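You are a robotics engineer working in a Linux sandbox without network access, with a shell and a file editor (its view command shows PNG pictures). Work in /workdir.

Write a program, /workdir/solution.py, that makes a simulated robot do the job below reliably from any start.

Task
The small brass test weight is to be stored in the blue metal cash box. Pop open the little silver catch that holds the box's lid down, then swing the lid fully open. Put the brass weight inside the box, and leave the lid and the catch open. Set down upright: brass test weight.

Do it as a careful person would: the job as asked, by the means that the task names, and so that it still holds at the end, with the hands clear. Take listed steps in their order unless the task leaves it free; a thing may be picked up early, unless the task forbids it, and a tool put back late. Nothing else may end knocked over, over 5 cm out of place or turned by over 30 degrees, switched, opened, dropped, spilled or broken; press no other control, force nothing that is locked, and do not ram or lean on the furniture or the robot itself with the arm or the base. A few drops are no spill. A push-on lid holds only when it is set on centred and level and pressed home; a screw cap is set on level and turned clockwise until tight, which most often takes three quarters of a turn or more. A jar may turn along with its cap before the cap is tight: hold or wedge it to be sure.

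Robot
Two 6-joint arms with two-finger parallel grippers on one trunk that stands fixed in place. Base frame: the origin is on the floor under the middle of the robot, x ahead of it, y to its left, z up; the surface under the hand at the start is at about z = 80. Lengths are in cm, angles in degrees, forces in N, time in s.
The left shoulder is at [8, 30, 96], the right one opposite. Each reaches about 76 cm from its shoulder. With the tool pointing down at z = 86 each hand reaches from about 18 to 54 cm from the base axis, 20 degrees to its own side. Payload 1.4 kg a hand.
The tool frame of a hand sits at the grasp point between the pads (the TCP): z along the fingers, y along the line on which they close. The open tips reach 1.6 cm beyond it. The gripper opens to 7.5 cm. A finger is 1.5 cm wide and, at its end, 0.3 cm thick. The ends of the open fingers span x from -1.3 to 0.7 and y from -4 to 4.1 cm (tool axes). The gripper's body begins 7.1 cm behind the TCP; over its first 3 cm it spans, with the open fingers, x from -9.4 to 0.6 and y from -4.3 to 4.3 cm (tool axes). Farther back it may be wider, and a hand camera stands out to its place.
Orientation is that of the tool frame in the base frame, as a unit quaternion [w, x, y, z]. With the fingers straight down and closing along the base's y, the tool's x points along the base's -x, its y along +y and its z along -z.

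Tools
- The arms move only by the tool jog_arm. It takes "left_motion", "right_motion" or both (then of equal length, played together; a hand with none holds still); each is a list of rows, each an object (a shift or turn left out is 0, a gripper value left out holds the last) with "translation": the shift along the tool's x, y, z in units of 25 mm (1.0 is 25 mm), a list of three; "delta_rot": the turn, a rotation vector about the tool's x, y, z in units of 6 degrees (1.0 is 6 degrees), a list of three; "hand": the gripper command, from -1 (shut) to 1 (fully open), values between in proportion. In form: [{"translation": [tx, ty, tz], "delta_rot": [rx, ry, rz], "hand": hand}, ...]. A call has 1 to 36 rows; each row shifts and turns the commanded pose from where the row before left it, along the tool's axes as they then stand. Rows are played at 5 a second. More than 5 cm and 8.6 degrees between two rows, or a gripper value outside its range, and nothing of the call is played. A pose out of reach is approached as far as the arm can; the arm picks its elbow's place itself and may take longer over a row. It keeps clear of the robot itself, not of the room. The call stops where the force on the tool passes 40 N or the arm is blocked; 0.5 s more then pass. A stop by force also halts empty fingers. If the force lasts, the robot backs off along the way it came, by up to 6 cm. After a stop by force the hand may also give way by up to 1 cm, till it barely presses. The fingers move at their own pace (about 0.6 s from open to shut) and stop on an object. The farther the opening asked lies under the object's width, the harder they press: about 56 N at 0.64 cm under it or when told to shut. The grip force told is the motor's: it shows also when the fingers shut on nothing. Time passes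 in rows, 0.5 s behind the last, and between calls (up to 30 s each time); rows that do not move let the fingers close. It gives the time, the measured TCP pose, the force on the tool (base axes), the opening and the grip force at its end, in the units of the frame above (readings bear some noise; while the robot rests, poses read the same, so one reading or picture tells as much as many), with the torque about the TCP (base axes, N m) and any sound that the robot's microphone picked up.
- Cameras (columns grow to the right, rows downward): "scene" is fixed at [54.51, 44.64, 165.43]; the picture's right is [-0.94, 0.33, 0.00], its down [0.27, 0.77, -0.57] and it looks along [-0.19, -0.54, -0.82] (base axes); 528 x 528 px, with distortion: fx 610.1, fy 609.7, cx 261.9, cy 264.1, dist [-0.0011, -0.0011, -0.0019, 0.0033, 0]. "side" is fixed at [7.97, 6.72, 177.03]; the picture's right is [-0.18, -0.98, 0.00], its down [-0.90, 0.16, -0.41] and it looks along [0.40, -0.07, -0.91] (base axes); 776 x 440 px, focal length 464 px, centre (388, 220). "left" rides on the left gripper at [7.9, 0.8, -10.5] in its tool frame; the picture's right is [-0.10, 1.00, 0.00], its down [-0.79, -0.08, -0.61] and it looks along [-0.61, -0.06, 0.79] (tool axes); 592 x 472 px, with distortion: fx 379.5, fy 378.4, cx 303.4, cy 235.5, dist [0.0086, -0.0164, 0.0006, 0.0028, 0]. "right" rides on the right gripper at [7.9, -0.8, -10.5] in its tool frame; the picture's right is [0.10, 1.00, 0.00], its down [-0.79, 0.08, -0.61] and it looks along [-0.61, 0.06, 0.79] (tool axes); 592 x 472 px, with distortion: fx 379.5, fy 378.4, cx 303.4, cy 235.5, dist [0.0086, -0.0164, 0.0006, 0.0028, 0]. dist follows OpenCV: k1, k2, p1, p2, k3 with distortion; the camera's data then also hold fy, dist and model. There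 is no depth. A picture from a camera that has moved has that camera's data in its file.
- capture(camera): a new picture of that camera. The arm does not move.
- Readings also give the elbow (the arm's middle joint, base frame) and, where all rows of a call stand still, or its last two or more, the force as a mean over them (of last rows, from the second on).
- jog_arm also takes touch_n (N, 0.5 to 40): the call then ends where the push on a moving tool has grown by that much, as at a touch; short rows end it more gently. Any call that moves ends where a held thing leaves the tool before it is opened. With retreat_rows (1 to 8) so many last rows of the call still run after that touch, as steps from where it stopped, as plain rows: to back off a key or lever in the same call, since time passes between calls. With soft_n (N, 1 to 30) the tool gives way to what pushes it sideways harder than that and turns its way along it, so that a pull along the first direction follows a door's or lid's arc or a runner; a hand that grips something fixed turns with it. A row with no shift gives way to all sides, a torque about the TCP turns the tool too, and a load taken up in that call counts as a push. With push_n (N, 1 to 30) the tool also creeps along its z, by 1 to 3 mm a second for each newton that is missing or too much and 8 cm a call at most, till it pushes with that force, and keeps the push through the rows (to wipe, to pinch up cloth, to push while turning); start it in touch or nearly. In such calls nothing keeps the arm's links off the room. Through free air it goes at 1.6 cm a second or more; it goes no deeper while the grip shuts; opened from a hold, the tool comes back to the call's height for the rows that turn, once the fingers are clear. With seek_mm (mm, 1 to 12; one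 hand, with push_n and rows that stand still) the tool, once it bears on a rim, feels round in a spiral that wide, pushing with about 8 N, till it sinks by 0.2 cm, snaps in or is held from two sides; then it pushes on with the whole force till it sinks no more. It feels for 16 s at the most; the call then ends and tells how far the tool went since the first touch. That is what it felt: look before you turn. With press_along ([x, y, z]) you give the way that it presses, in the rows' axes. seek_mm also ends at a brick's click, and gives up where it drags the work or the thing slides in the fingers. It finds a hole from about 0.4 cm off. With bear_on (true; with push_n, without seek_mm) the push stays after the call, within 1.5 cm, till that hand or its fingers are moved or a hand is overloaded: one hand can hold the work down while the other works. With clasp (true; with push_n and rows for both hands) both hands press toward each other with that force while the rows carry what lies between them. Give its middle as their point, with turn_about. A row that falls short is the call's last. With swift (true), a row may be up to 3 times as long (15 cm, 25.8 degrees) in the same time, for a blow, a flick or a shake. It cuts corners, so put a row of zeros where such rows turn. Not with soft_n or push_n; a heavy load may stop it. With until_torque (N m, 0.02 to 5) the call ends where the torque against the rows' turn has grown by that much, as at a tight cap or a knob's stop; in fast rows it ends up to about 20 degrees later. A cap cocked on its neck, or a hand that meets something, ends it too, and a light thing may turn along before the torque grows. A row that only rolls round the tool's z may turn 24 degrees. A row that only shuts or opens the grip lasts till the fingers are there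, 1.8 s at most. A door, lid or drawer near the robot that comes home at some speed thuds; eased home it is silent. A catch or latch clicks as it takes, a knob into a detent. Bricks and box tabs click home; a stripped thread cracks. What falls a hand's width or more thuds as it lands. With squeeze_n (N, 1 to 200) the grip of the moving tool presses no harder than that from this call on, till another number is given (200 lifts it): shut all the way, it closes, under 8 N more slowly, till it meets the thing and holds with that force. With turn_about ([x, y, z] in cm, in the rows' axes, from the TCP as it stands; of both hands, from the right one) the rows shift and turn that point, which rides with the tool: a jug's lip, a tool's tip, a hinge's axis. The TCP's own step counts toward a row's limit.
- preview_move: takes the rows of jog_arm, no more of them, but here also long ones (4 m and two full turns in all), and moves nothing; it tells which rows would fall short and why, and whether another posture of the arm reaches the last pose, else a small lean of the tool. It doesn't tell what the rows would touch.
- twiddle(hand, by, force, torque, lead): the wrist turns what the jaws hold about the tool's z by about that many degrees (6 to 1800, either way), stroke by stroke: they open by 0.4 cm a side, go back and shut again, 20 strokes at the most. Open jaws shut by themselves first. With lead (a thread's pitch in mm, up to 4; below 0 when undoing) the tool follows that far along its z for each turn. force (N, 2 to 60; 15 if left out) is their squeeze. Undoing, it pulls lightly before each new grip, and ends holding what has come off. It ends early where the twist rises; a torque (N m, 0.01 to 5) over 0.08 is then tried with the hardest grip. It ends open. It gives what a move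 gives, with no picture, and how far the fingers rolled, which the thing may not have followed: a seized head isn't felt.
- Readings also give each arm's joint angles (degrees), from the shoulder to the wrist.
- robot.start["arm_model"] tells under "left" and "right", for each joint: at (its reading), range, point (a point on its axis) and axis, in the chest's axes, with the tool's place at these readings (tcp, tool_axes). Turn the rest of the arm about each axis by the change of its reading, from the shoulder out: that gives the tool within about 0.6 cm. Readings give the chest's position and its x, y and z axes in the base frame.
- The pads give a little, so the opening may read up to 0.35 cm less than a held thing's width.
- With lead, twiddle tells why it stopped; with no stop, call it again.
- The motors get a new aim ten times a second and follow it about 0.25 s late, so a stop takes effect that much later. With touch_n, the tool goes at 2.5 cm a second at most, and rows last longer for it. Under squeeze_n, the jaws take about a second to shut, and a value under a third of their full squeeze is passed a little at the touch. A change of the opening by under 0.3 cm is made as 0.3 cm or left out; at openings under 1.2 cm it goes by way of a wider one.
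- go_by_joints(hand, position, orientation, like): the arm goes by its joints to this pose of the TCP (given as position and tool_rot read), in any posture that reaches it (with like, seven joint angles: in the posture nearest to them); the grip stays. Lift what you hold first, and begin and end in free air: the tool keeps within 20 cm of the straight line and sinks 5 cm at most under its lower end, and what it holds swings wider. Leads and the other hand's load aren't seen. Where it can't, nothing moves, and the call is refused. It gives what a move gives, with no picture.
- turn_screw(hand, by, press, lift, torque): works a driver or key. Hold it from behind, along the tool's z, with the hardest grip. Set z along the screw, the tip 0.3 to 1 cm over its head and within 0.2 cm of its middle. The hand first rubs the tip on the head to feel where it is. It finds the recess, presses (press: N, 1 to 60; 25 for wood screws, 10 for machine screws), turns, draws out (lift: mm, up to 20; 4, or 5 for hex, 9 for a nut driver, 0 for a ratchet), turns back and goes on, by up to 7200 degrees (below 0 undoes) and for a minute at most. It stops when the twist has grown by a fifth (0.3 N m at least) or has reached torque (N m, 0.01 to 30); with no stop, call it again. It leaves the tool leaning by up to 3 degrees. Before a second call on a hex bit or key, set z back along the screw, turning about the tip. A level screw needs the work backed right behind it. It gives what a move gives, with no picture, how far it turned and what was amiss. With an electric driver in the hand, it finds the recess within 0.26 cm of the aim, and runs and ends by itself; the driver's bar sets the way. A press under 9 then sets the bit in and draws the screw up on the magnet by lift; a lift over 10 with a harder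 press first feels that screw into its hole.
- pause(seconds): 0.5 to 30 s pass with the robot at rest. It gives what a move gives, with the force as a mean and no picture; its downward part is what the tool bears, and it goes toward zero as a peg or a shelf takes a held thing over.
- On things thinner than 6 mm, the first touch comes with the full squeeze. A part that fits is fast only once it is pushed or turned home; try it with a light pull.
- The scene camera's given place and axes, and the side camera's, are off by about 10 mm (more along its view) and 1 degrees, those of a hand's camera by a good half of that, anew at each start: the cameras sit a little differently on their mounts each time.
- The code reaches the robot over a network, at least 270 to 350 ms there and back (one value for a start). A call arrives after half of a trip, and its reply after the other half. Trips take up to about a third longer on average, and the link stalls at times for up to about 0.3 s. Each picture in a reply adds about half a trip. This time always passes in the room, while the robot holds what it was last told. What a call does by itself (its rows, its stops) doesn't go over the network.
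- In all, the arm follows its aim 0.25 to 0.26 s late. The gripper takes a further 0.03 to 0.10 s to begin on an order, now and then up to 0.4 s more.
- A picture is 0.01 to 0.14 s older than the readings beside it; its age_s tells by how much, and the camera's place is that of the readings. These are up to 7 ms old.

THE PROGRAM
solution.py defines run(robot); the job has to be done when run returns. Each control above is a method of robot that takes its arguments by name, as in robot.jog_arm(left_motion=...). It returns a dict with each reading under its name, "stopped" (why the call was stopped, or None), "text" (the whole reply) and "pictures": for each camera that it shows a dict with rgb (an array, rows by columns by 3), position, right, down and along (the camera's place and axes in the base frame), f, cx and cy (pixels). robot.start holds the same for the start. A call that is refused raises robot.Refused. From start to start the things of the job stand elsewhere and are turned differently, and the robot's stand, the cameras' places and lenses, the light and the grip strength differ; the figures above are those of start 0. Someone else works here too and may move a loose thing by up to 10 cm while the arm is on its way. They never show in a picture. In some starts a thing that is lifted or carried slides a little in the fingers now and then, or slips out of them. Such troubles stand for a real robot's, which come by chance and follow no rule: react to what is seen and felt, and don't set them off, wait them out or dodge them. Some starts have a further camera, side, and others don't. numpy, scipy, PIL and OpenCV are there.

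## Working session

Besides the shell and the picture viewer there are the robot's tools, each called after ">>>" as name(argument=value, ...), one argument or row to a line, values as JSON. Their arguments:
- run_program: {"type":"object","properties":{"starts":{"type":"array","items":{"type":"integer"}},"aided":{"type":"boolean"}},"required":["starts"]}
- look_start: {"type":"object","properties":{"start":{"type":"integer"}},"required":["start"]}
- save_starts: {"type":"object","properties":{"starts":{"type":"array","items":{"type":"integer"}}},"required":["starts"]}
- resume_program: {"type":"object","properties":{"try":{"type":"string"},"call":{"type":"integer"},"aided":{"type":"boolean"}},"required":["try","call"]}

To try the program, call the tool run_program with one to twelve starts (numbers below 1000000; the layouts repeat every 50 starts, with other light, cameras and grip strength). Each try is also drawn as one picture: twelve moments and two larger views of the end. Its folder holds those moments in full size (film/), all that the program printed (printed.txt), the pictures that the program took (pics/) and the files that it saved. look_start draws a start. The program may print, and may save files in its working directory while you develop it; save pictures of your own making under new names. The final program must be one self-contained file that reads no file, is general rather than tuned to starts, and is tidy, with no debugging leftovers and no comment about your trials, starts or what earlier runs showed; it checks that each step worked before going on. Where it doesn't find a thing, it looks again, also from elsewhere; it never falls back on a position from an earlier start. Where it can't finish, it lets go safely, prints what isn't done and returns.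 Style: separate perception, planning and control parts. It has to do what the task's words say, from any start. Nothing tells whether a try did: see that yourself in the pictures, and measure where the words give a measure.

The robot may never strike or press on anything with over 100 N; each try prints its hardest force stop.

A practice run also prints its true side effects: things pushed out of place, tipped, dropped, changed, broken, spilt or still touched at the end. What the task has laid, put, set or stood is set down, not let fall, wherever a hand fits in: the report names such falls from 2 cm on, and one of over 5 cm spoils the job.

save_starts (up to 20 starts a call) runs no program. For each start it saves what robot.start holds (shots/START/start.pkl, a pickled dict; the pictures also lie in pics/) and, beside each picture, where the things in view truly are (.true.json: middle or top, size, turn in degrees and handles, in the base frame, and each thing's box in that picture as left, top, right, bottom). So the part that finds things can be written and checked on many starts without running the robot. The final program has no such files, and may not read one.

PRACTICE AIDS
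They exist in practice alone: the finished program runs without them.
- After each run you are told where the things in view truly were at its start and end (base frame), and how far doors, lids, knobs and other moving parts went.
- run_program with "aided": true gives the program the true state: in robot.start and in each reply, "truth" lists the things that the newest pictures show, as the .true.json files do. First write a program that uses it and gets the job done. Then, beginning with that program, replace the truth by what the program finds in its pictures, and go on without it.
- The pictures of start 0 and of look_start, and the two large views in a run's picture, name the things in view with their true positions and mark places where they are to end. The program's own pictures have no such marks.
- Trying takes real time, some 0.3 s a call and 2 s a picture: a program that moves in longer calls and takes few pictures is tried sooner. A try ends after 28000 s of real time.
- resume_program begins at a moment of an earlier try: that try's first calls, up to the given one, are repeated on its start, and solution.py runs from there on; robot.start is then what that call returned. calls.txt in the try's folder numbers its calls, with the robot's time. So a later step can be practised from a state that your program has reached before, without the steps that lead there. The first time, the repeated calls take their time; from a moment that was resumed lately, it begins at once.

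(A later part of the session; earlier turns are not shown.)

```bash
cd /workdir; cat src/f_weight.py src/g_control.py
```

```text
# ---- The weight ----

BODY_PITCHES, KNOB_PITCHES = np.arange(-132.0, 133.0, 6.0), np.arange(-66.0, -47.0, 3.0)
# Poses of the tool in the weight's frame: with the pads on its body, or on its knob for the longest reach.
GRASPS = np.r_[holding(DOWN @ turn(Y, BODY_PITCHES), (-0.45, 0.0, 0.15), WEIGHT_CORE),
               holding(DOWN @ turn(Y, KNOB_PITCHES), (0.15, 0.0, 0.7), (0.0, 0.0, 5.75))]
WEIGHT_HULL = np.r_[WeightMatcher.PARTS[0][:36:2], WeightMatcher.PARTS[2][-18::6]]
CLEAR_OF_REST = 2.5
TRANSFER_COST, KNOB_COST = 1.8, 2.2


def is_by_knob(grasps):
    return grasps[..., 2, 3] > 4.5


class Hold:
    """How a hand meets the resting weight: `path` leads from the grasp straight up and then into the open."""

    def __init__(self, side, grasp, rest, path, score):
        self.side, self.grasp, self.rest, self.path, self.score = side, grasp, rest, path, score


def hold_paths(arm, tools, slant, lean, rise, shares):
    """Paths that lift the tools, then go back along them by `slant` and lean them outward."""
    shares = np.asarray(shares)
    heights = np.r_[0.0, CLEAR_OF_REST + (rise - CLEAR_OF_REST) * shares]
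    shares = np.r_[0.0, shares][:, None]
    back = -tools[:, :3, 2] * (1, 1, 0) * slant[:, None] * (rise - CLEAR_OF_REST)
    axes = unit(np.cross(tools[:, :3, 3] - arm.base, Z)) * lean[:, None]
    return pose(rotation(axes[:, None] * shares) @ tools[:, None, :3, :3],
                tools[:, None, :3, 3] + heights[:, None] * Z + back[:, None] * shares)


def plan_holds(arm, space, rests, in_box, grasps=GRASPS, effort=400):
    """For each of the grasps, the best hold at any of the weight's poses at rest, or None."""
    random = np.random.default_rng(3)
    count = 40 * effort
    rest, grasp = random.integers(len(rests), size=count), random.integers(len(grasps), size=count)
    upright = rests[rest, 2, 2] > 0.5
    spin = np.where(upright, random.uniform(0, 360, count), 180.0 * random.integers(2, size=count))
    tools = rests[rest] @ pose(turn(Z, spin)) @ grasps[grasp]
    usable = np.flatnonzero(tools[:, 2, 2] < -0.4)
    usable = usable[arm.solve(tools[usable])[1] > 2][:3 * effort]
    rest, grasp, tools = rest[usable], grasp[usable], tools[usable]
    if in_box:
        rise, (slant, lean) = 10.2, (random.uniform(-0.4, 1, (2, len(tools))).clip(0) * [[0.9], [22.0]])
    else:
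        rise, slant, lean = 7.0, np.full(len(tools), 1.5), np.zeros(len(tools))
    holds = [None] * len(grasps)
    if not len(tools):
        return holds
    paths = hold_paths(arm, tools, slant, lean, rise, (0.0, 0.5, 1.0) if in_box else (0.0, 1.0))
    q, room = arm.solve(paths)

    def score(chosen):
        fingers, others = space.gaps(arm, q[chosen], FULL_WIDTH)
        carried = apply(paths[chosen] @ inverse(grasps[grasp[chosen]])[:, None], WEIGHT_HULL)
        return (2 * reward(room[chosen].min(-1) - 2, 8.0) + 2 * reward(others.min(-1) - 0.8, 2.2)
                + 2 * reward(fingers.min(-1) - 0.2, 1.1) + 2 * reward(space.distance(carried, False).min((-1, -2)) - 0.6, 1.6)
                - 0.6 * (1 + tools[chosen, 2, 2]) - 0.01 * lean[chosen] - 0.2 * slant[chosen] * in_box
                - KNOB_COST * is_by_knob(grasps[grasp[chosen]])
                - 0.04 * in_box * norm(rests[rest[chosen], :3, 3] - rests[:, :3, 3].mean(0)))

    scores = reachable_first(room.min(-1) - 2, score, effort)
    for index in np.argsort(scores):
        if scores[index] > -20:
            holds[grasp[index]] = Hold(arm.side, grasps[grasp[index]], rests[rest[index]], paths[index], scores[index])
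    return holds


def spots_in_box(box):
    """Poses of the weight all over the box's floor."""
    return box @ standing(grid(np.arange(-9.0, 9.1, 0.5), np.arange(-5.0, 5.1, 0.5), (FLOOR,)))


def spots_on_counter(box, edge, space):
    """Free places on the counter on both sides of the box, well behind its edge."""
    spots = grid(edge + np.array([6.0, 12.0, 19.0]), box[1, 3] + np.arange(-22.0, 42.0, 4.5), (TABLE,))
    free = np.minimum(space.distance(spots + 3.0 * Z, False), BODY.moved(box).distance(spots + 3.0 * Z))
    return spots[(free > 5.5) & (spots[:, 1] > -36.0)]


def plan_transfer(arms, spaces, weight, box, edge):
    """The first pair of holds, to pick the weight up and to put it down, on its best way into the box; or None.

    Where no hand can do it in one go, the weight is set down on the counter and grasped anew.
    """
    def table(rests, in_box, effort):
        return [hold for side in SIDES for hold in plan_holds(arms[side], spaces[side], rests, in_box, effort=effort)]

    def scores(holds):
        return np.array([HOPELESS if hold is None else hold.score for hold in holds])

    picks = table(weight[None], is_in_box(weight, box), 700)
    puts = table(spots_in_box(box), True, 3000)
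    worth = scores(puts)
    if (scores(picks) + worth).max() < -TRANSFER_COST - 0.6:
        spots = spots_on_counter(box, edge, spaces[SIDES[0]])
        rests = list(standing(spots))
        if weight[2, 2] < 0.5:
            rests += [lying(spot, direction) for spot in spots[spots[:, 0] > edge + 10][::3] for direction in range(0, 360, 45)]
        relays = [table(rest[None], False, 130) for rest in rests]
        for _ in range(3):
            for relay in relays:
                onward = scores(relay) + (scores(relay) + worth).max() - TRANSFER_COST
                puts = [hold if new > old else put for hold, put, new, old in zip(relay, puts, onward, worth)]
                worth = np.maximum(worth, onward)
    best = (scores(picks) + worth).argmax()
    return (picks[best], puts[best]) if picks[best] and puts[best] else None


# ---- Choosing among hands, ways and places ----

class Planner:
    """Makes the plans for the scene as it is known, and the hands as they stand."""

    HARDEST_ANGLE = 52.0
    DRAG_COST = 1.3
    # Pulls and turns that keep the box near its home, then some that have to be undone, each with its cost.
    DETOURS = ((2.0, 20.0, DRAG_COST), (4.0, 45.0, 2.0), (4.0, 70.0, 2.4))

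    def __init__(self, scene, hands):
        self.scene, self.hands, self.catch_model = scene, hands, CatchModel()
        self.failed_strokes, self.tried_swings = [], []

    def space(self, side, box=None, lid="as it is", weight=True):
        """The obstacles for one arm: maybe with the box elsewhere, its lid at another angle or None, or no weight."""
        scene, other = self.scene, self.hands[SIDES[side == "left"]]
        box = scene.box if box is None else box
        blocks = [block.moved(box) for block in box_obstacles(scene.lid if lid == "as it is" else lid, scene.catch)]
        if weight and scene.weight is not None:
            blocks.append(WEIGHT.moved(scene.weight))
        centres, radii = other.arm.spheres(other.rest if self.hands[side].is_parked() else other.joints, FULL_WIDTH)
        keep = (radii > 0) | (np.arange(len(radii)) % 6 == 0)
        return Space(blocks + shop_blocks(scene.edge, box), (centres[keep], radii[keep] + 2.0))

    def route(self, hand, goal):
        load = None if hand.grasp is None else apply(inverse(hand.grasp), WEIGHT_HULL)
        for margin in (3.5, 2.0):
            route = plan_route(hand.arm, hand.joints, goal, self.space(hand.side), hand.width, load, margin)
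            if route is not None:
                return route
        return None

    def look(self, hand, sight, near, loyalty):
        hiders = [block.moved(self.scene.box).grown(-0.15) for block in solid_parts(self.scene.lid)]
        return plan_look(hand.arm, hand.lens(), self.scene.tracker.mounts[hand.side], sight, hiders, near, loyalty,
                         self.space(hand.side), hand.width)

    def stroke(self, sides, angle, box):
        return best_of(plan_stroke(self.catch_model, self.hands[side].arm, box, angle, self.space(side, box),
                                   self.hands[side].joints, self.failed_strokes) for side in sides)

    def swing(self, sides, box):
        lid, found = self.scene.lid, []
        for side in sides:
            arm, joints, space = self.hands[side].arm, self.hands[side].joints, self.space(side, box, None)
            found += [plan_pinch(arm, box, swinging(lid), space, joints),
                      plan_shove(arm, box, lid, space, joints) if lid > 10
                      else plan_prise(arm, box, max(self.scene.catch, 60.0), space, joints)]
        for swing in filter(None, found):
            again = sum((tried.side, tried.held) == (swing.side, swing.held) for tried in self.tried_swings)
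            swing.score -= 1.5 * again if lid < 1 else 1.5 * (swing.held > 0)
        return best_of(found)

    def drag(self, sides, move):
        """How to slide the box to a pose in its present frame: by its tab while it is shut, else by a wall."""
        box, lid = self.scene.box, self.scene.lid
        return best_of(plan_pinch(hand.arm, box, sliding(move), self.space(hand.side, box, None), hand.joints) if lid < 1
                       else plan_tow(hand.arm, box, move, lid, self.space(hand.side), hand.joints)
                       for hand in map(self.hands.get, sides))

    def places(self, pull, spins):
        """Poses of the box that are drawn toward the robot and turned from its home, on a way clear of the weight."""
        scene = self.scene
        home = scene.box @ scene.home
        shift = pull * unit(min((hand.arm.base - home[:3, 3] for hand in self.hands.values()), key=norm) * (1, 1, 0))
        shift[0] = min(0.0, max(shift[0], scene.edge + 7.5 - home[0, 3]))
        goals = [shifted(home @ pose(turn(Z, spin)), shift) for spin in spins]
        return [goal for goal in goals if scene.weight is None or min(
            BODY.moved(box).distance(at(scene.weight, WEIGHT_CORE)) for box in blend(scene.box, goal, np.linspace(0.2, 1, 5))) > 4]

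    def best_place(self, rate, best, offers):
        """The best of (worth, move of the box or None, side), and the offers of a pose and its cost, rated by a function."""
        for goal, cost in offers:
            if best[0] < -1.1 - cost:
                worth, side = rate(goal)
                if worth - cost > best[0]:
                    move = inverse(self.scene.box) @ goal
                    best = max(best, (worth - cost + 0.5 * self.drag(SIDES, move).score, move, side), key=lambda entry: entry[0])
        return best[1:]

    def place_for_catch(self):
        """How the box should be moved for its catch to be within reach (None: not at all), and the hand for the catch."""
        def rate(box):
            stroke = self.stroke(SIDES, max(self.scene.catch, self.HARDEST_ANGLE), box)
            return stroke.score, stroke.side

        worth, side = rate(self.scene.box)
        return self.best_place(rate, (worth, None, side), [(goal, cost) for pull, spin, cost in self.DETOURS
                                                           for goal in self.places(pull, (-spin, spin))])

    def place_for_lid(self):
        """How the box should be moved to be near its home, with its lid and its floor within reach, and the lid's hand."""
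        def rate(box):
            swing = self.swing(SIDES, box)
            hold = best_of(hold for side, hand in self.hands.items() for hold in plan_holds(
                hand.arm, self.space(side, box, LID_OPEN, False), spots_in_box(box), True, effort=1000))
            return swing.score + (hold.score if hold else -20.0), swing.side

        worth, side = rate(self.scene.box) if self.scene.is_near_home(3.0, 24.0) else (HOPELESS, SIDES[0])
        pull, spin, cost = self.DETOURS[0]
        return self.best_place(rate, (worth, None, side), [(goal, cost) for goal in self.places(pull, (0.0, -spin, spin))])

    def transfer(self):
        scene = self.scene
        return plan_transfer({side: hand.arm for side, hand in self.hands.items()},
                             {side: self.space(side, weight=False) for side in SIDES}, scene.weight, scene.box, scene.edge)

    def place_for_load(self, hand):
        """The best hold to put the carried weight down: in the box, or else on the counter; or None."""
        box, space = self.scene.box, self.space(hand.side)
        spots = spots_on_counter(box, self.scene.edge, space)
        for rests, in_box, least in ((spots_in_box(box), True, -3.5), (standing(spots), False, -20),
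                                     (np.concatenate([lying(spots, way) for way in range(0, 360, 45)]), False, -20)):
            hold = plan_holds(hand.arm, space, rests, in_box, hand.grasp[None], 600)[0]
            if hold and hold.score > least - KNOB_COST * is_by_knob(hand.grasp):
                return hold
        return None


# ======================================================================================
# Control
# ======================================================================================

class Failed(Exception):
    """A step did not work."""


def read_pose(reply, side):
    w, x, y, z = reply[side + "_tool_rot"]
    return pose(Rotation.from_quat([x, y, z, w]).as_matrix(), reply[side + "_position"])


class Hand:
    """Moves one arm. Poses are true ones, as far as the tracker knows the errors of the readings.

    While it carries the weight, `grasp` is the tool's pose in the weight's frame.
    """

    # How far friction makes each joint trail its command as a rule, and how far it may be driven against a load.
    SLACK = np.array([0.22, 0.5, 0.4, 0.35, 0.45, 0.3])
    MOST_STRAIN = np.array([2.0, 3.0, 3.5, 5.0, 5.0, 6.0])

    def __init__(self, robot, side, tracker):
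        self.robot, self.side, self.tracker, self.nominal = robot, side, tracker, tracker.arms[side]
        self.read(robot.start)
        self.aim, self.opening, self.grasp, self.rest = self.joints.copy(), FULL_WIDTH, None, None
        self.slack, self.sag, self.strain = self.SLACK.copy(), np.zeros(6), np.zeros(6)

    def read(self, reply):
        self.joints, self.width = self.nominal.solve(read_pose(reply, self.side))[0], reply[self.side + "_width"]

    @property
    def arm(self):
        return self.tracker.arm(self.side)

    @property
    def pose(self):
        return self.arm.tool(self.joints)

    @property
    def offset(self):
        """What is added to the joints' commands for the arm's own weight and for its load."""
        return self.sag + self.strain

    def is_parked(self):
        return norm(self.joints - self.rest) < 6

    def lens(self):
        """A view that tells which part of the camera's picture the fingers leave free."""
        view = View(self.robot.start["pictures"][self.side], self.side)
        view.cover_hand(self.tracker.mounts[self.side], self.width)
        return view

    def play(self, joints, opening=None, **options):
        """Commands the joint vectors, one a row. Raises Failed where the robot stops the move."""
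        limits = self.nominal.limits + (0.3, -0.3)
        limits[2, 0] = self.nominal.straight + 4.0
        self.opening = self.opening if opening is None else opening
        rows, last = [], self.nominal.tool(self.aim)
        for q in np.clip(joints, limits[:, 0], limits[:, 1]):
            for T in line(last, self.nominal.tool(q), 4.8, 8.3):
                step, last = inverse(last) @ T, T
                rows.append({"translation": (step[:3, 3] / 2.5).tolist(), "hand": 2 * self.opening / FULL_WIDTH - 1,
                             "delta_rot": (rotation_vector(step[:3, :3]) / 6).tolist()})
            self.aim = q
        for first in range(0, len(rows), 36):
            reply = self.robot.jog_arm(**{self.side + "_motion": rows[first:first + 36]}, **options)
            self.read(reply)
            if reply["stopped"]:
                self.aim = self.joints + self.offset
                raise Failed(f"the {self.side} arm was stopped: {reply['stopped']}")

    def follow(self, poses, pace=3.5, loaded=False):
        """Goes along closely spaced poses, at most `pace` a row, gently at both ends.

        Where it ends tells of the load, or else of the joints' sag and friction.
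        """
        path = np.r_[[self.joints], self.arm.solve(np.asarray(poses))[0]]
        tools = self.nominal.tool(path)
        steps = inverse(tools[:-1]) @ tools[1:]
        effort = np.maximum(norm(steps[:, :3, 3]) / pace, norm(rotation_vector(steps[:, :3, :3])) / min(7.5, 3 * pace))
        effort = np.r_[0.0, np.cumsum(effort + 1e-6)]
        time = np.linspace(0, 1, math.ceil(1.35 * effort[-1]) + 1)
        marks = effort[-1] * (time - 0.3 * np.sin(2 * np.pi * time) / (2 * np.pi))
        path = np.stack([np.interp(marks, effort, joint) for joint in path.T], -1)
        lead, aims = self.lead(), []
        for before, q in zip(path, path[1:]):
            lead = np.clip(lead + 3 * (q - before), -self.slack, self.slack)
            aims.append(q + lead + self.offset)
        self.play(aims)
        error, way = path[-1] - self.joints, np.sign(lead) * (np.abs(lead) > 0.9 * self.slack)
        if loaded:
            self.strain = np.clip(self.strain + 0.7 * error, -self.MOST_STRAIN, self.MOST_STRAIN)
        else:
            self.sag += 0.25 * np.clip(error, -1, 1) * np.abs(way)
            if pace <= 1.5:
                self.slack = np.clip(self.slack + 0.3 * way * np.clip(error, -1, 1), 0.5 * self.SLACK, 2.5 * self.SLACK)

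    def lead(self):
        """How far the command is ahead of each joint for its friction."""
        return np.clip(self.aim - self.joints - self.offset, -self.slack, self.slack)

    def move(self, target, pace=1.5):
        self.follow(line(self.pose, target, 0.5), pace)

    def work(self, poses, stretch=3.0, pace=1.2, tolerance=0.25):
        """Goes along poses with a load, which it learns stretch by stretch, and presses on to the last one."""
        length = norm(np.diff(at(poses, TIP), axis=0)).sum()
        for part in np.array_split(poses, min(len(poses), math.ceil(length / stretch + 0.01))):
            self.follow(part, pace, True)
        for _ in range(3):
            if norm(self.miss(poses[-1])) > tolerance:
                self.follow(poses[-1:], pace, True)

    def aim_for(self, goal):
        """The command that brings the joints from rest to a goal near by."""
        error, lead = goal - self.joints, self.aim - self.joints - self.offset
        way = np.sign(error) * (np.abs(error) > 0.15)
        lead = np.where((way != 0) & (way * lead < 0.6 * self.slack), 0.6 * way * self.slack, lead)
        return goal + np.clip(lead, -3.5 * self.SLACK, 3.5 * self.SLACK) + self.offset

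    def miss(self, target):
        return at(target, TIP) - at(self.pose, TIP)

    def settle(self, target, tolerance=0.13, tries=5):
        """Works the fingertips onto a pose near by. Returns how far off they stay."""
        for _ in range(tries):
            if norm(self.miss(target)) < tolerance:
                break
            self.play([self.aim_for(self.arm.solve(target)[0])])
        return norm(self.miss(target))

    def push(self, start, way, length, give, step=0.4):
        """Goes along a line step by step, till its end or till the hand trails by `give`.

        Returns the poses passed, and how much of the length is left.
        """
        passed, side_step, lead = [self.pose], np.zeros(3), self.lead()
        travel, before = -self.miss(start) @ way, self.joints
        while True:
            gone = -self.miss(start) @ way
            if gone > length - 0.08 or travel - gone > give:
                return np.array(passed), length - gone
            if len(passed) > 1:
                side_step = np.clip(side_step + 0.5 * (self.miss(start) + gone * way), -0.6, 0.6)
            travel += np.clip(length - gone, 0.25, step)
            q = self.arm.solve(shifted(start, travel * way + side_step))[0]
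            lead, before = np.clip(lead + 1.5 * (q - before), -self.slack, self.slack), q
            self.play([q + lead + self.offset])
            passed.append(self.pose)

    def grip(self, opening, squeeze=200):
        self.play([self.aim] * 2, opening, squeeze_n=squeeze)

    def relax(self):
        """Stops pressing and bearing."""
        self.strain = np.zeros(6)
        self.play([self.joints + self.sag] * 2)
```

```bash
cd /workdir; cat src/h_job.py; cat dev/wrap.py; cat mk.sh lg.sh
```

```text
class Job:
    """The steps of the job. Each may be called again after a failure, and does only what is left to do."""

    def __init__(self, robot):
        self.robot, pictures = robot, robot.start["pictures"]
        self.tracker = Tracker({side: Arm(robot.start, side) for side in SIDES},
                               {name: camera_pose(picture) for name, picture in pictures.items() if name not in SIDES})
        self.hands = {side: Hand(robot, side, self.tracker) for side in SIDES}
        self.scene = Scene(self.tracker)
        self.planner = Planner(self.scene, self.hands)
        self.tries_left = {"stroke": 14, "swing": 6, "drag": 6, "tow": 2, "transfer": 12}
        self.set_down = False

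    def may_try(self, what):
        self.tries_left[what] -= 1
        return self.tries_left[what] >= 0

    # ---- Moving about ----

    def travel(self, hand, goal):
        """Takes an arm to a joint vector on a free way."""
        route = self.planner.route(hand, goal)
        if route is None:
            raise Failed(f"there is no free way for the {hand.side} arm")
        hand.follow(route) if hand.grasp is None else hand.follow(route, 2.5, True)

    def park(self, hand):
        if not hand.is_parked():
            self.travel(hand, hand.rest)

    def use(self, side):
        """The hand of that side, with the other one out of its way."""
        self.park(self.hands[SIDES[side == "left"]])
        return self.hands[side]

    def approach(self, hand, hover):
        """Takes a hand to a pose in the box's frame from the open, looking at the box from there and again on arrival.

        Returns the pose in the open, in the box's frame.
        """
        box = self.scene.box
        outside = stand_off(hand.arm, box @ hover, self.planner.space(hand.side), hand.width)
        self.travel(hand, hand.arm.solve(outside)[0])
        self.confirm_box(hand, box)
        hand.move(self.scene.box @ hover)
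        self.confirm_box(hand, box)
        return inverse(box) @ outside

    def back_off(self, hand):
        """Lets go of the box and moves a hand a little into the open."""
        if hand.grasp is not None and hand.width < 0.8:
            hand.grasp, self.scene.dropped = None, True
        space = self.planner.space(hand.side)
        if hand.grasp is not None:
            hand.work(through([hand.pose, stand_off(hand.arm, hand.pose, space, hand.width, 3.0)]))
        elif not hand.is_parked():
            hand.relax()
            if hand.opening < hand.width - 0.2:
                hand.grip(min(FULL_WIDTH, hand.width + 3.0))
            hand.move(stand_off(hand.arm, hand.pose, space, hand.width))

    # ---- Looking ----

    def view(self, name):
        """A new picture, with the robot masked out."""
        view = View(self.robot.capture(camera=name)["pictures"][name], name,
                    self.hands[name].joints if name in self.hands else None)
        for hand in self.hands.values():
            if hand.side == name:
                view.cover_hand(self.tracker.mounts[name], hand.width)
            else:
                centres, radii = hand.arm.spheres(hand.joints, hand.width)
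                view.cover_spheres(apply(inverse(self.scene.camera(view)), centres), radii + 1.0)
        return view

    def fixed_views(self):
        return [self.view(name) for name in self.tracker.fixed]

    def get_ready(self, hand):
        """Lifts a hand out of the way and finds where its camera sits."""
        start, outward = self.robot.start, np.sign(hand.pose[1, 3])
        views = [View(start["pictures"][hand.side], hand.side)]
        mount = inverse(read_pose(start, hand.side)) @ views[0].frame
        raised = shifted(read_pose(start, hand.side), 9.0 * Z)
        rest = pose(turn(Z, 25.0 * outward) @ turn(Y, -15.0) @ DOWN, (29.0, 42.0 * outward, 103.0))
        for target, pace in ((raised, 1.5), (rest, 3.5)):
            hand.move(target, pace)
            views.append(View(self.robot.capture(camera=hand.side)["pictures"][hand.side], hand.side))
        self.tracker.mounts[hand.side], hand.rest = calibrate_mount(views, mount, hand.width)[0], hand.joints

    def look_at(self, hand, sight, near, loyalty):
        goal = self.planner.look(hand, sight, near, loyalty)
        if goal is None:
            raise Failed(f"the {hand.side} hand has no place to look from")
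        self.travel(hand, goal)

    def survey_box(self, hand, near, loyalty=0.02, lids=None, doubt=(0.05, 0.05, 0.2)):
        """Looks at the whole box and its catch, from a posture like `near`. Returns the picture and the fit."""
        scene, box = self.scene, self.scene.box
        self.look_at(hand, box_sight(box, scene.lid, scene.catch), near, loyalty)
        view = self.view(hand.side)
        fit = scene.see_box(view, lids, doubt)
        if not fit.is_good() or scene.box[:3, 0] @ box[:3, 0] < 0:
            raise Failed("the box is not as expected")
        return view, fit

    def get_to_know(self, hand, near):
        """Has a hand look at the box if it has not done so yet, which tells the errors of its readings."""
        if hand.side not in self.tracker.last_joints:
            self.survey_box(hand, hand.arm.solve(near)[0])

    def confirm_box(self, hand, box):
        """Looks at the box from where the hand is, to see that it is about at a pose."""
        self.scene.see_box(self.view(hand.side))
        if norm(apply(self.scene.box, BODY.corners()) - apply(box, BODY.corners())).max() > 2.0:
            raise Failed("the box has moved")

    def search(self, find):
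        """Offers pictures to a function till it finds its thing: the fixed cameras', then the free hands' from high up."""
        if find(self.fixed_views()):
            return True
        for hand in [hand for hand in self.hands.values() if hand.grasp is None]:
            resting, outward, found = hand.pose, np.sign(hand.pose[1, 3]), False
            high = shifted(resting, 9.0 * Z)
            hand.move(high, 3.5)
            for ahead, aside, yaw in ((32.0, 30.0, 0.0), (34.0, 16.0, -25.0), (46.0, 20.0, -45.0)):
                if not found:
                    hand.move(pose(turn(Z, yaw * outward) @ turn(Y, -15.0) @ DOWN, (ahead, aside * outward, 113.0)), 3.5)
                    found = find([self.view(hand.side)])
            hand.follow(through([hand.pose, high, resting]))
            if found:
                return True
        return False

    def take_stock(self):
        """Takes the free hands out of the way and finds the things anew."""
        scene = self.scene
        for hand in self.hands.values():
            if hand.rest is None:
                self.get_ready(hand)
        if not all(hand.is_parked() for hand in self.hands.values()):
            for hand in self.hands.values():
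                self.back_off(hand)
            scene.find_box(self.fixed_views())
            for hand in self.hands.values():
                if hand.grasp is None:
                    self.park(hand)
        if not self.search(scene.find_box):
            raise Failed("the box was not found")
        if self.carrier() is None and not self.search(scene.find_weight):
            raise Failed("the weight was not found")

    # ---- The catch ----

    def push_catch(self, hand, stroke):
        """Makes a stroke and looks how far it has turned the catch."""
        scene, planner, before = self.scene, self.planner, self.scene.catch
        outside = self.approach(hand, stroke.hover)
        scene.note_touch()
        box, scene.seen_catch = scene.box, None
        passed, _ = hand.push(box @ stroke.start, box[:3, :3] @ stroke.way, stroke.length + 0.15,
                              1.5 + 1.3 * min(stroke.way[2], 0.0) ** 2)
        scene.catch = planner.catch_model.follow(before, inverse(box) @ passed)
        hand.move(box @ stroke.hover, 1.0)
        hand.move(box @ outside)
        scene.read_catch(*self.survey_box(hand, hand.joints, doubt=(0.5, 0.5, 1.5)))
        planner.failed_strokes = planner.failed_strokes + [stroke] if scene.catch < before + 8 else []

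    def is_catch_open(self):
        return self.scene.catch > (75 if len(self.planner.failed_strokes) < 2 else 69)

    def open_catch(self):
        scene, planner = self.scene, self.planner
        if not self.is_catch_open() and scene.lid < 1 and self.tries_left["stroke"] > 0:
            move, side = planner.place_for_catch()
            if move is not None and self.tries_left["drag"] > 2:
                self.drag_box(move, "drag")
            hand = self.use(side)
            hand.grip(0.0, 15)
            hover = scene.box @ planner.stroke([side], scene.catch, scene.box).hover
            scene.read_catch(*self.survey_box(hand, hand.arm.solve(hover)[0]))
            while not self.is_catch_open() and self.may_try("stroke"):
                stroke = planner.stroke([side], scene.catch, scene.box)
                if stroke.score < -20:
                    raise Failed("the catch is out of reach")
                self.push_catch(hand, stroke)
                if len(planner.failed_strokes) % 3 == 2 and not self.is_catch_open():
                    raise Failed("the catch does not follow")
        if scene.catch < 40 and scene.lid < 1:
            raise Failed("the catch does not open")

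    # ---- The lid, and the box's place ----

    def swing(self, hand, swing, squeeze):
        """Moves the lid, or the whole box, in a planned way."""
        hand.grip(swing.opening, squeeze)
        self.approach(hand, swing.hover)
        self.scene.note_touch()
        box = self.scene.box
        hover, start = box @ swing.hover, box @ swing.legs[0][0]
        hand.settle(hover, 0.2, 3)
        if swing.opening:
            hand.move(start, 0.8)
            hand.settle(start, 0.2)
            hand.grip(0.0, squeeze)
            if not swing.held / 2 - 0.1 < hand.width < swing.held + 0.45:
                raise Failed("the fingers have missed their hold on the box")
        else:
            way = (start - hover)[:3, 3]
            hand.push(hover, unit(way), norm(way), 0.9)
        for leg in swing.legs:
            hand.work(box @ leg, *((3.0, 1.2) if leg is swing.legs[-1] else (1.0, 0.5)))
        hand.relax()
        hand.grip(swing.opening)
        hand.move(box @ swing.leave)

    def drag_box(self, move, kind):
        """Slides the box to a pose in its present frame."""
        scene, drag = self.scene, self.planner.drag(SIDES, move)
        if drag.score > -20 and self.may_try(kind):
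            hand = self.use(drag.side)
            self.get_to_know(hand, scene.box @ drag.hover)
            self.swing(hand, self.planner.drag([hand.side], move), 45)
            self.tracker.move_box(move)
            self.survey_box(hand, hand.joints, doubt=(1.2, 1.2, 5.0))

    def is_lid_open(self):
        return self.scene.lid >= (LID_OPEN if len(self.planner.tried_swings) < 3 else 100.0)

    def open_lid(self):
        scene, planner = self.scene, self.planner
        while not self.is_lid_open() and self.may_try("swing"):
            move, side = planner.place_for_lid() if scene.lid < 1 else (None, planner.swing(SIDES, scene.box).side)
            if move is not None:
                self.drag_box(move, "drag")
            hand = self.use(side)
            self.get_to_know(hand, pose(DOWN, at(scene.box, TAB.middle)))
            swing = planner.swing([side], scene.box)
            if swing.score > -20:
                planner.tried_swings.append(swing)
                self.swing(hand, swing, 15)
                scene.lid = LID_OPEN
                self.survey_box(hand, hand.joints, 0.004, LID_ANGLES, (0.7, 0.7, 2.0))
            if scene.lid < 1:
                scene.read_catch(*self.survey_box(hand, hand.joints))
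                raise Failed("the lid has stayed shut")
        if scene.lid < 84:
            raise Failed("the lid does not open")

    def restore_box(self):
        """Slides the open box part of the way back if it has strayed far from its home."""
        if not self.scene.is_near_home(4.2, 27.0) and self.carrier() is None and not self.set_down:
            self.drag_box(blend(np.eye(4), self.scene.home, 0.5), "tow")

    # ---- The weight ----

    def carrier(self):
        return next((hand for hand in self.hands.values() if hand.grasp is not None), None)

    def pick_up(self, hand, hold):
        """Grasps the weight, looking at it on the way down, and lifts it. Returns False if it is seen to have moved."""
        scene, path = self.scene, hold.path
        hand.grip(FULL_WIDTH)
        self.travel(hand, hand.arm.solve(path[-1])[0])
        for stop in (1, 0):
            seen = scene.see_weight(self.view(hand.side))
            if seen is None and stop:
                raise Failed("the weight is not where it was")
            if seen is not None:
                before, path, scene.weight = path, rest_change(hold.rest, seen) @ hold.path, seen
                if norm(at(path[0], TIP) - at(before[0], TIP)) > 3.0 or seen[:3, 2] @ hold.rest[:3, 2] < 0.9:
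                    return False
            hand.follow(through([hand.pose] + list(path[stop:-1 if stop else 1][::-1])), 1.2)
        hand.settle(path[0], 0.2, 3)
        hand.grip(0.0, 50)
        if not 1.0 < hand.width < 4.4:
            raise Failed("the weight was missed")
        hand.grasp, scene.weight, self.set_down = hold.grasp, None, False
        hand.work(through(path[:2]), 1.5, 0.8)
        hand.work(through(path[1:]), 4.0, 1.5, 0.5)
        return True

    def has_slid(self, hand):
        """Looks how the weight sits in the fingers, and tells whether that has changed much."""
        if hand.width < 0.8:
            raise Failed("the weight has slipped out of the fingers")
        grasp, match = find_load(self.view(hand.side), self.tracker.mounts[hand.side], hand.grasp)
        change = grasp @ inverse(hand.grasp)
        if match < 0.75 or (change[2, 2] > 0.98 and norm(at(change, WEIGHT_CORE) - WEIGHT_CORE) < 1.0):
            return False
        hand.grasp = grasp
        return True

    def put_down(self, hand, hold):
        """Carries the weight over its place, lowers it till the surface bears it, and lets go.

        Keeps hold of it if it has slid in the fingers.
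        """
        scene, box, path = self.scene, self.scene.box, hold.path
        if self.has_slid(hand):
            return
        self.travel(hand, hand.arm.solve(path[-1])[0])
        hand.work(path[-1:], tolerance=0.4)
        if is_in_box(hold.rest, box):
            self.confirm_box(hand, box)
            path = scene.box @ inverse(box) @ path
        if self.has_slid(hand):
            return
        hand.work(through(path[:0:-1]), 3.0, 1.0, 0.35)
        _, left = hand.push(path[1], -Z, CLEAR_OF_REST + 2.5, 1.3)
        if left < 0.3:
            raise Failed("the weight met no surface")
        hand.relax()
        if hand.width < 0.8:
            raise Failed("the weight has slipped out of the fingers")
        scene.weight, hand.grasp = path[0] @ inverse(hand.grasp), None
        hand.grip(FULL_WIDTH)
        self.set_down = True
        hand.follow(through([hand.pose] + list(path[1:])), 1.2)
        self.check_weight(hand)

    def check_weight(self, hand):
        """Looks for the weight that has been put down, from above if it does not show from where the hand is."""
        scene = self.scene
        seen = scene.see_weight(self.view(hand.side))
        if seen is None or seen[2, 2] < 0.5 or norm((seen - scene.weight)[:3, 3]) > 1.5:
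            self.look_at(hand, Sight(apply(scene.weight, WEIGHT_HULL), 24.0), hand.joints, 0.004)
            seen = scene.see_weight(self.view(hand.side), 25.0)
        if seen is None:
            raise Failed("the weight is not where it was put")
        scene.weight, scene.dropped = seen, seen[2, 2] < 0.5

    def is_stored(self):
        weight = self.scene.weight
        return self.set_down and weight is not None and weight[2, 2] > 0.9 and is_in_box(weight, self.scene.box)

    def store_weight(self):
        while not self.is_stored():
            if not self.may_try("transfer"):
                raise Failed("the weight does not get into the box")
            hand = self.carrier()
            if hand:
                place = self.planner.place_for_load(hand)
            else:
                pick, place = self.planner.transfer() or (None, None)
            if place is None:
                raise Failed("there is no way to move the weight")
            if not hand:
                hand = self.use(pick.side)
                self.get_to_know(hand, place.path[-1])
                if not self.pick_up(hand, pick):
                    continue
            self.put_down(hand, place)

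    # ---- The whole job ----

    def finish(self):
        """Puts down what is still held and takes the hands away."""
        for hand in self.hands.values():
            while hand.grasp is not None:
                place = self.planner.place_for_load(hand)
                if place is None or self.tries_left["transfer"] < -3:
                    raise Failed("there is no place for the weight")
                self.may_try("transfer")
                self.put_down(hand, place)
            self.park(hand)

    def left_undone(self):
        checks = {"the catch is not fully open": self.scene.catch > 69, "the lid is not fully open": self.is_lid_open(),
                  "the weight is not set down in the box": self.is_stored(),
                  "the box is out of place": self.scene.is_near_home(5.0, 30.0)}
        return [text for text, done in checks.items() if not done]


def attempt(robot, steps):
    """Runs some steps in their order. Returns whether all went through."""
    try:
        for step in steps:
            step()
        return True
    except (Failed, robot.Refused) as trouble:
        print(f"A step failed: {trouble}.")
        return False


def run(robot):
    job = Job(robot)
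    steps = (job.take_stock, job.open_catch, job.open_lid, job.restore_box, job.store_weight, job.finish)
    if not any(attempt(robot, steps) for _ in range(12)) and job.scene.edge is not None:
        for hand in job.hands.values():
            attempt(robot, [lambda: job.back_off(hand)])
        attempt(robot, [job.finish])
    print("; ".join(job.left_undone()) or "The weight stands in the open box.")

import pickle, time as _time, traceback
np.set_printoptions(suppress=True,precision=2,linewidth=200)
DEV={'truth':{},'views':[],'t':0}
def _things(r):
    t=r.get('truth')
    if t is None: return {}
    out={k['name']:dict(k) for k in (t['things'] if isinstance(t,dict) else t)}
    for k in out.values():
        if 'centre' not in k and 'top' in k: k['centre']=k['top']
    return out
class Spy:
    def __init__(s,robot): s.r=robot;s.start=robot.start;s.Refused=robot.Refused;DEV['truth'].update(_things(robot.start));s.n=0
    def __getattr__(s,name):
        def call(**kw):
            r=getattr(s.r,name)(**kw);s.n+=1;DEV['n']=s.n;DEV['truth'].update(_things(r));DEV['t']=r.get('time',DEV['t'])
            for l in r['text'].split('\n'):
                if 'heard' in l: log('    '+l)
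            return r
        return call
def tbox():
    T=DEV['truth']
    y=np.array(T['float box lid']['pivot'][:2])-T['float box catch']['pivot'][:2]
    return pose(turn(Z,math.degrees(math.atan2(y[1],y[0]))-90),[*T['float box']['centre'][:2],80])
def tstate():
    T=DEV['truth']
    if not T: return ''
    g=lambda n,k:T.get(n,{}).get(k)
    f=lambda v:','.join(map(str,v or []))
    return f"T[c{g('float box catch','now')} l{g('float box lid','now')} b{f((g('float box','centre') or [])[:2])},{g('float box','yaw')} w{f(g('brass test weight','centre'))}/{g('brass test weight','tilt')}]"
def trace(cls,name,fn):
    old=getattr(cls,name)
    def new(self,*a,**k):
        r=old(self,*a,**k)
        m=fn(self,r,*a,**k)
        if m: log(f"#{DEV.get('n')} {name} {m}")
        return r
    setattr(cls,name,new)
def tip_in_box(h): return at(inverse(h.tracker.box())@h.pose,TIP)
LOG=[]
def log(m): LOG.append(m)
def finish():
    open('log.txt','w').write('\n'.join(LOG)+'\n'); pickle.dump(DEV['views'],open('views.pkl','wb'))
if VERBOSE>1:
    trace(Hand,'play',lambda s,r,*a,**k:f"{s.side[0]} tip{tip_in_box(s)} lag{s.tracker.box()[:3,:3].T@(s.pose-s.arm.tool(s.aim-s.offset))[:3,3]} w{s.width} {tstate()}")
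def keep(view,**k):
    DEV['views'].append(dict(n=DEV['n'],pic=dict(rgb=view.rgb,f=view.focal[0],fy=view.focal[1],cx=view.centre[0],cy=view.centre[1],dist=view.distortion,right=view.frame[:3,0],down=view.frame[:3,1],along=view.frame[:3,2],position=view.frame[:3,3]),free=np.packbits(view.free),name=view.name,truth=copy.deepcopy(DEV['truth']),**k))
def _see(s,fit,view,*a,**k):
    keep(view,rel=fit.relative,good=fit.is_good(),lid=s.lid,catch=s.catch,pred=inverse(s.camera(view))@s.box,kind='box')
    if fit.is_good() and fit.surprise<3 and fit.quality>1.7 and VERBOSE<1: return
    return f"{view.name[0]} {'ok' if fit.is_good() else 'BAD'} s{fit.support:.2f} c{fit.contrast:.2f} d{fit.detail:.2f} sur{fit.surprise:.1f} box{s.tracker.state[:3]} lid{s.lid}"
trace(Scene,'see_box',_see)
def _pc(s,r,hand,p): return f"{p.side} {p.score:.1f} {p.angle.min():.0f}-{p.angle.max():.0f} tip{at(p.start,TIP)} way{p.way} len{p.length:.1f} z{p.start[:3,2]} x{p.start[:3,0]} slack{hand.slack/hand.SLACK}"
if VERBOSE: trace(Job,'push_catch',_pc)
_ce=catch_evidence
def catch_evidence(view,rel,lid):
    r=_ce(view,rel,lid);DEV['ev']=f"seen {CATCH_ANGLES[r.argmax()]:.0f} ({r.max():.1f}) asp{catch_aspect(inverse(rel)[:3,3]):.1f}";return r
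def home(s): return f"home[{norm(s.home[:3,3]):.1f},{heading(s.home):.0f}]"
_rc=Scene.read_catch
def _rc2(s,v,f):
    b=s.catch;_rc(s,v,f);log(f"#{DEV.get('n')} read_catch exp {b:.0f} {DEV['ev']} -> {s.catch:.0f} {tstate()}")
Scene.read_catch=_rc2
trace(Job,'swing',lambda s,r,hand,p,q:f"{p.side} w{p.held} legs{len(p.legs)} {p.score:.1f} {tstate()}")
def mstr(r): return f"{'stay' if r[0] is None else (r[0][:2,3].round(1).tolist(),round(heading(r[0])))} {r[1]}"
trace(Planner,'place_for_catch',lambda s,r:mstr(r))
trace(Planner,'place_for_lid',lambda s,r:mstr(r))
trace(Job,'drag_box',lambda s,r,*a:f"{home(s.scene)} {tstate()}")
trace(Job,'open_lid',lambda s,r,*a:f"{s.scene.lid} {home(s.scene)} {tstate()}")
trace(Scene,'find_box',lambda s,r,*a:f"{r} {s.tracker.state[:3]} lid{s.lid} edge{s.edge or 0:.1f} {home(s)} {tstate()}")
def wstr(W): return 'None' if W is None else f"{at(W,(0,0,3.05))} up{W[2,2]:.0f}"
_fw=find_weight
def find_weight(view,camera,box,lid,*a):
    r=_fw(view,camera,box,lid,*a);keep(view,kind='weight',camera=camera,box=box,lid=lid,W=r[0],match=r[1])
    log(f"#{DEV.get('n')}  weight {view.name} {r[1]:.2f} {wstr(r[0])}");return r
_fl=find_load
def find_load(view,mount,grasp):
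    r=_fl(view,mount,grasp);keep(view,kind='load',mount=mount,grasp=grasp,G=r[0],match=r[1])
    log(f"#{DEV.get('n')}  load {r[1]:.2f} shift{at(inverse(r[0]),WEIGHT_CORE)-at(inverse(grasp),WEIGHT_CORE)} turn{rotation_vector(r[0][:3,:3].T@grasp[:3,:3])} {tstate()}");return r
def hstr(h): return f"{h.side[0]} p{math.degrees(math.atan2(-h.grasp[0,2],-h.grasp[2,2])):.0f}{'K'*int(h.grasp[2,3]>4.5)} {h.score:.1f} {h.rest[:2,3]}"
trace(Job,'pick_up',lambda s,r,hand,h:f"{hstr(h)} w{hand.width} strain{hand.strain} {tstate()}")
trace(Job,'put_down',lambda s,r,hand,h:f"{hstr(h)} {tstate()}")
def print(*a): log(f"#{DEV.get('n')} PRINT "+' '.join(map(str,a))+' '+tstate())
_run=run
def run(robot):
    t=_time.time();robot=Spy(robot)
    try: _run(robot)
    except Exception: log(traceback.format_exc()[-900:])
    log(f"END calls {DEV.get('n')} t{DEV['t']} cpu{_time.process_time():.0f} real{_time.time()-t:.0f} "+tstate());finish()
#!/bin/bash
# usage: mk.sh verbose [devfile]
cd /workdir; (cat src/*.py; echo "VERBOSE=$1"; cat dev/wrap.py $2) > solution.py; python3 -c "import solution"
#!/bin/bash
# usage: lg.sh run [pattern to drop]
for d in /workdir/runs/$1_start${2:-*}; do echo "== $(basename $d)"; grep -v " play " $d/log.txt | grep -v "see_box . ok\|  weight s[ci]\|exp 0 seen 0\|place_for.* stay" | sed 's/ tip\[.*//; s/,83.0\/0\]/]/; s/^#//' | cut -c1-150; done
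```

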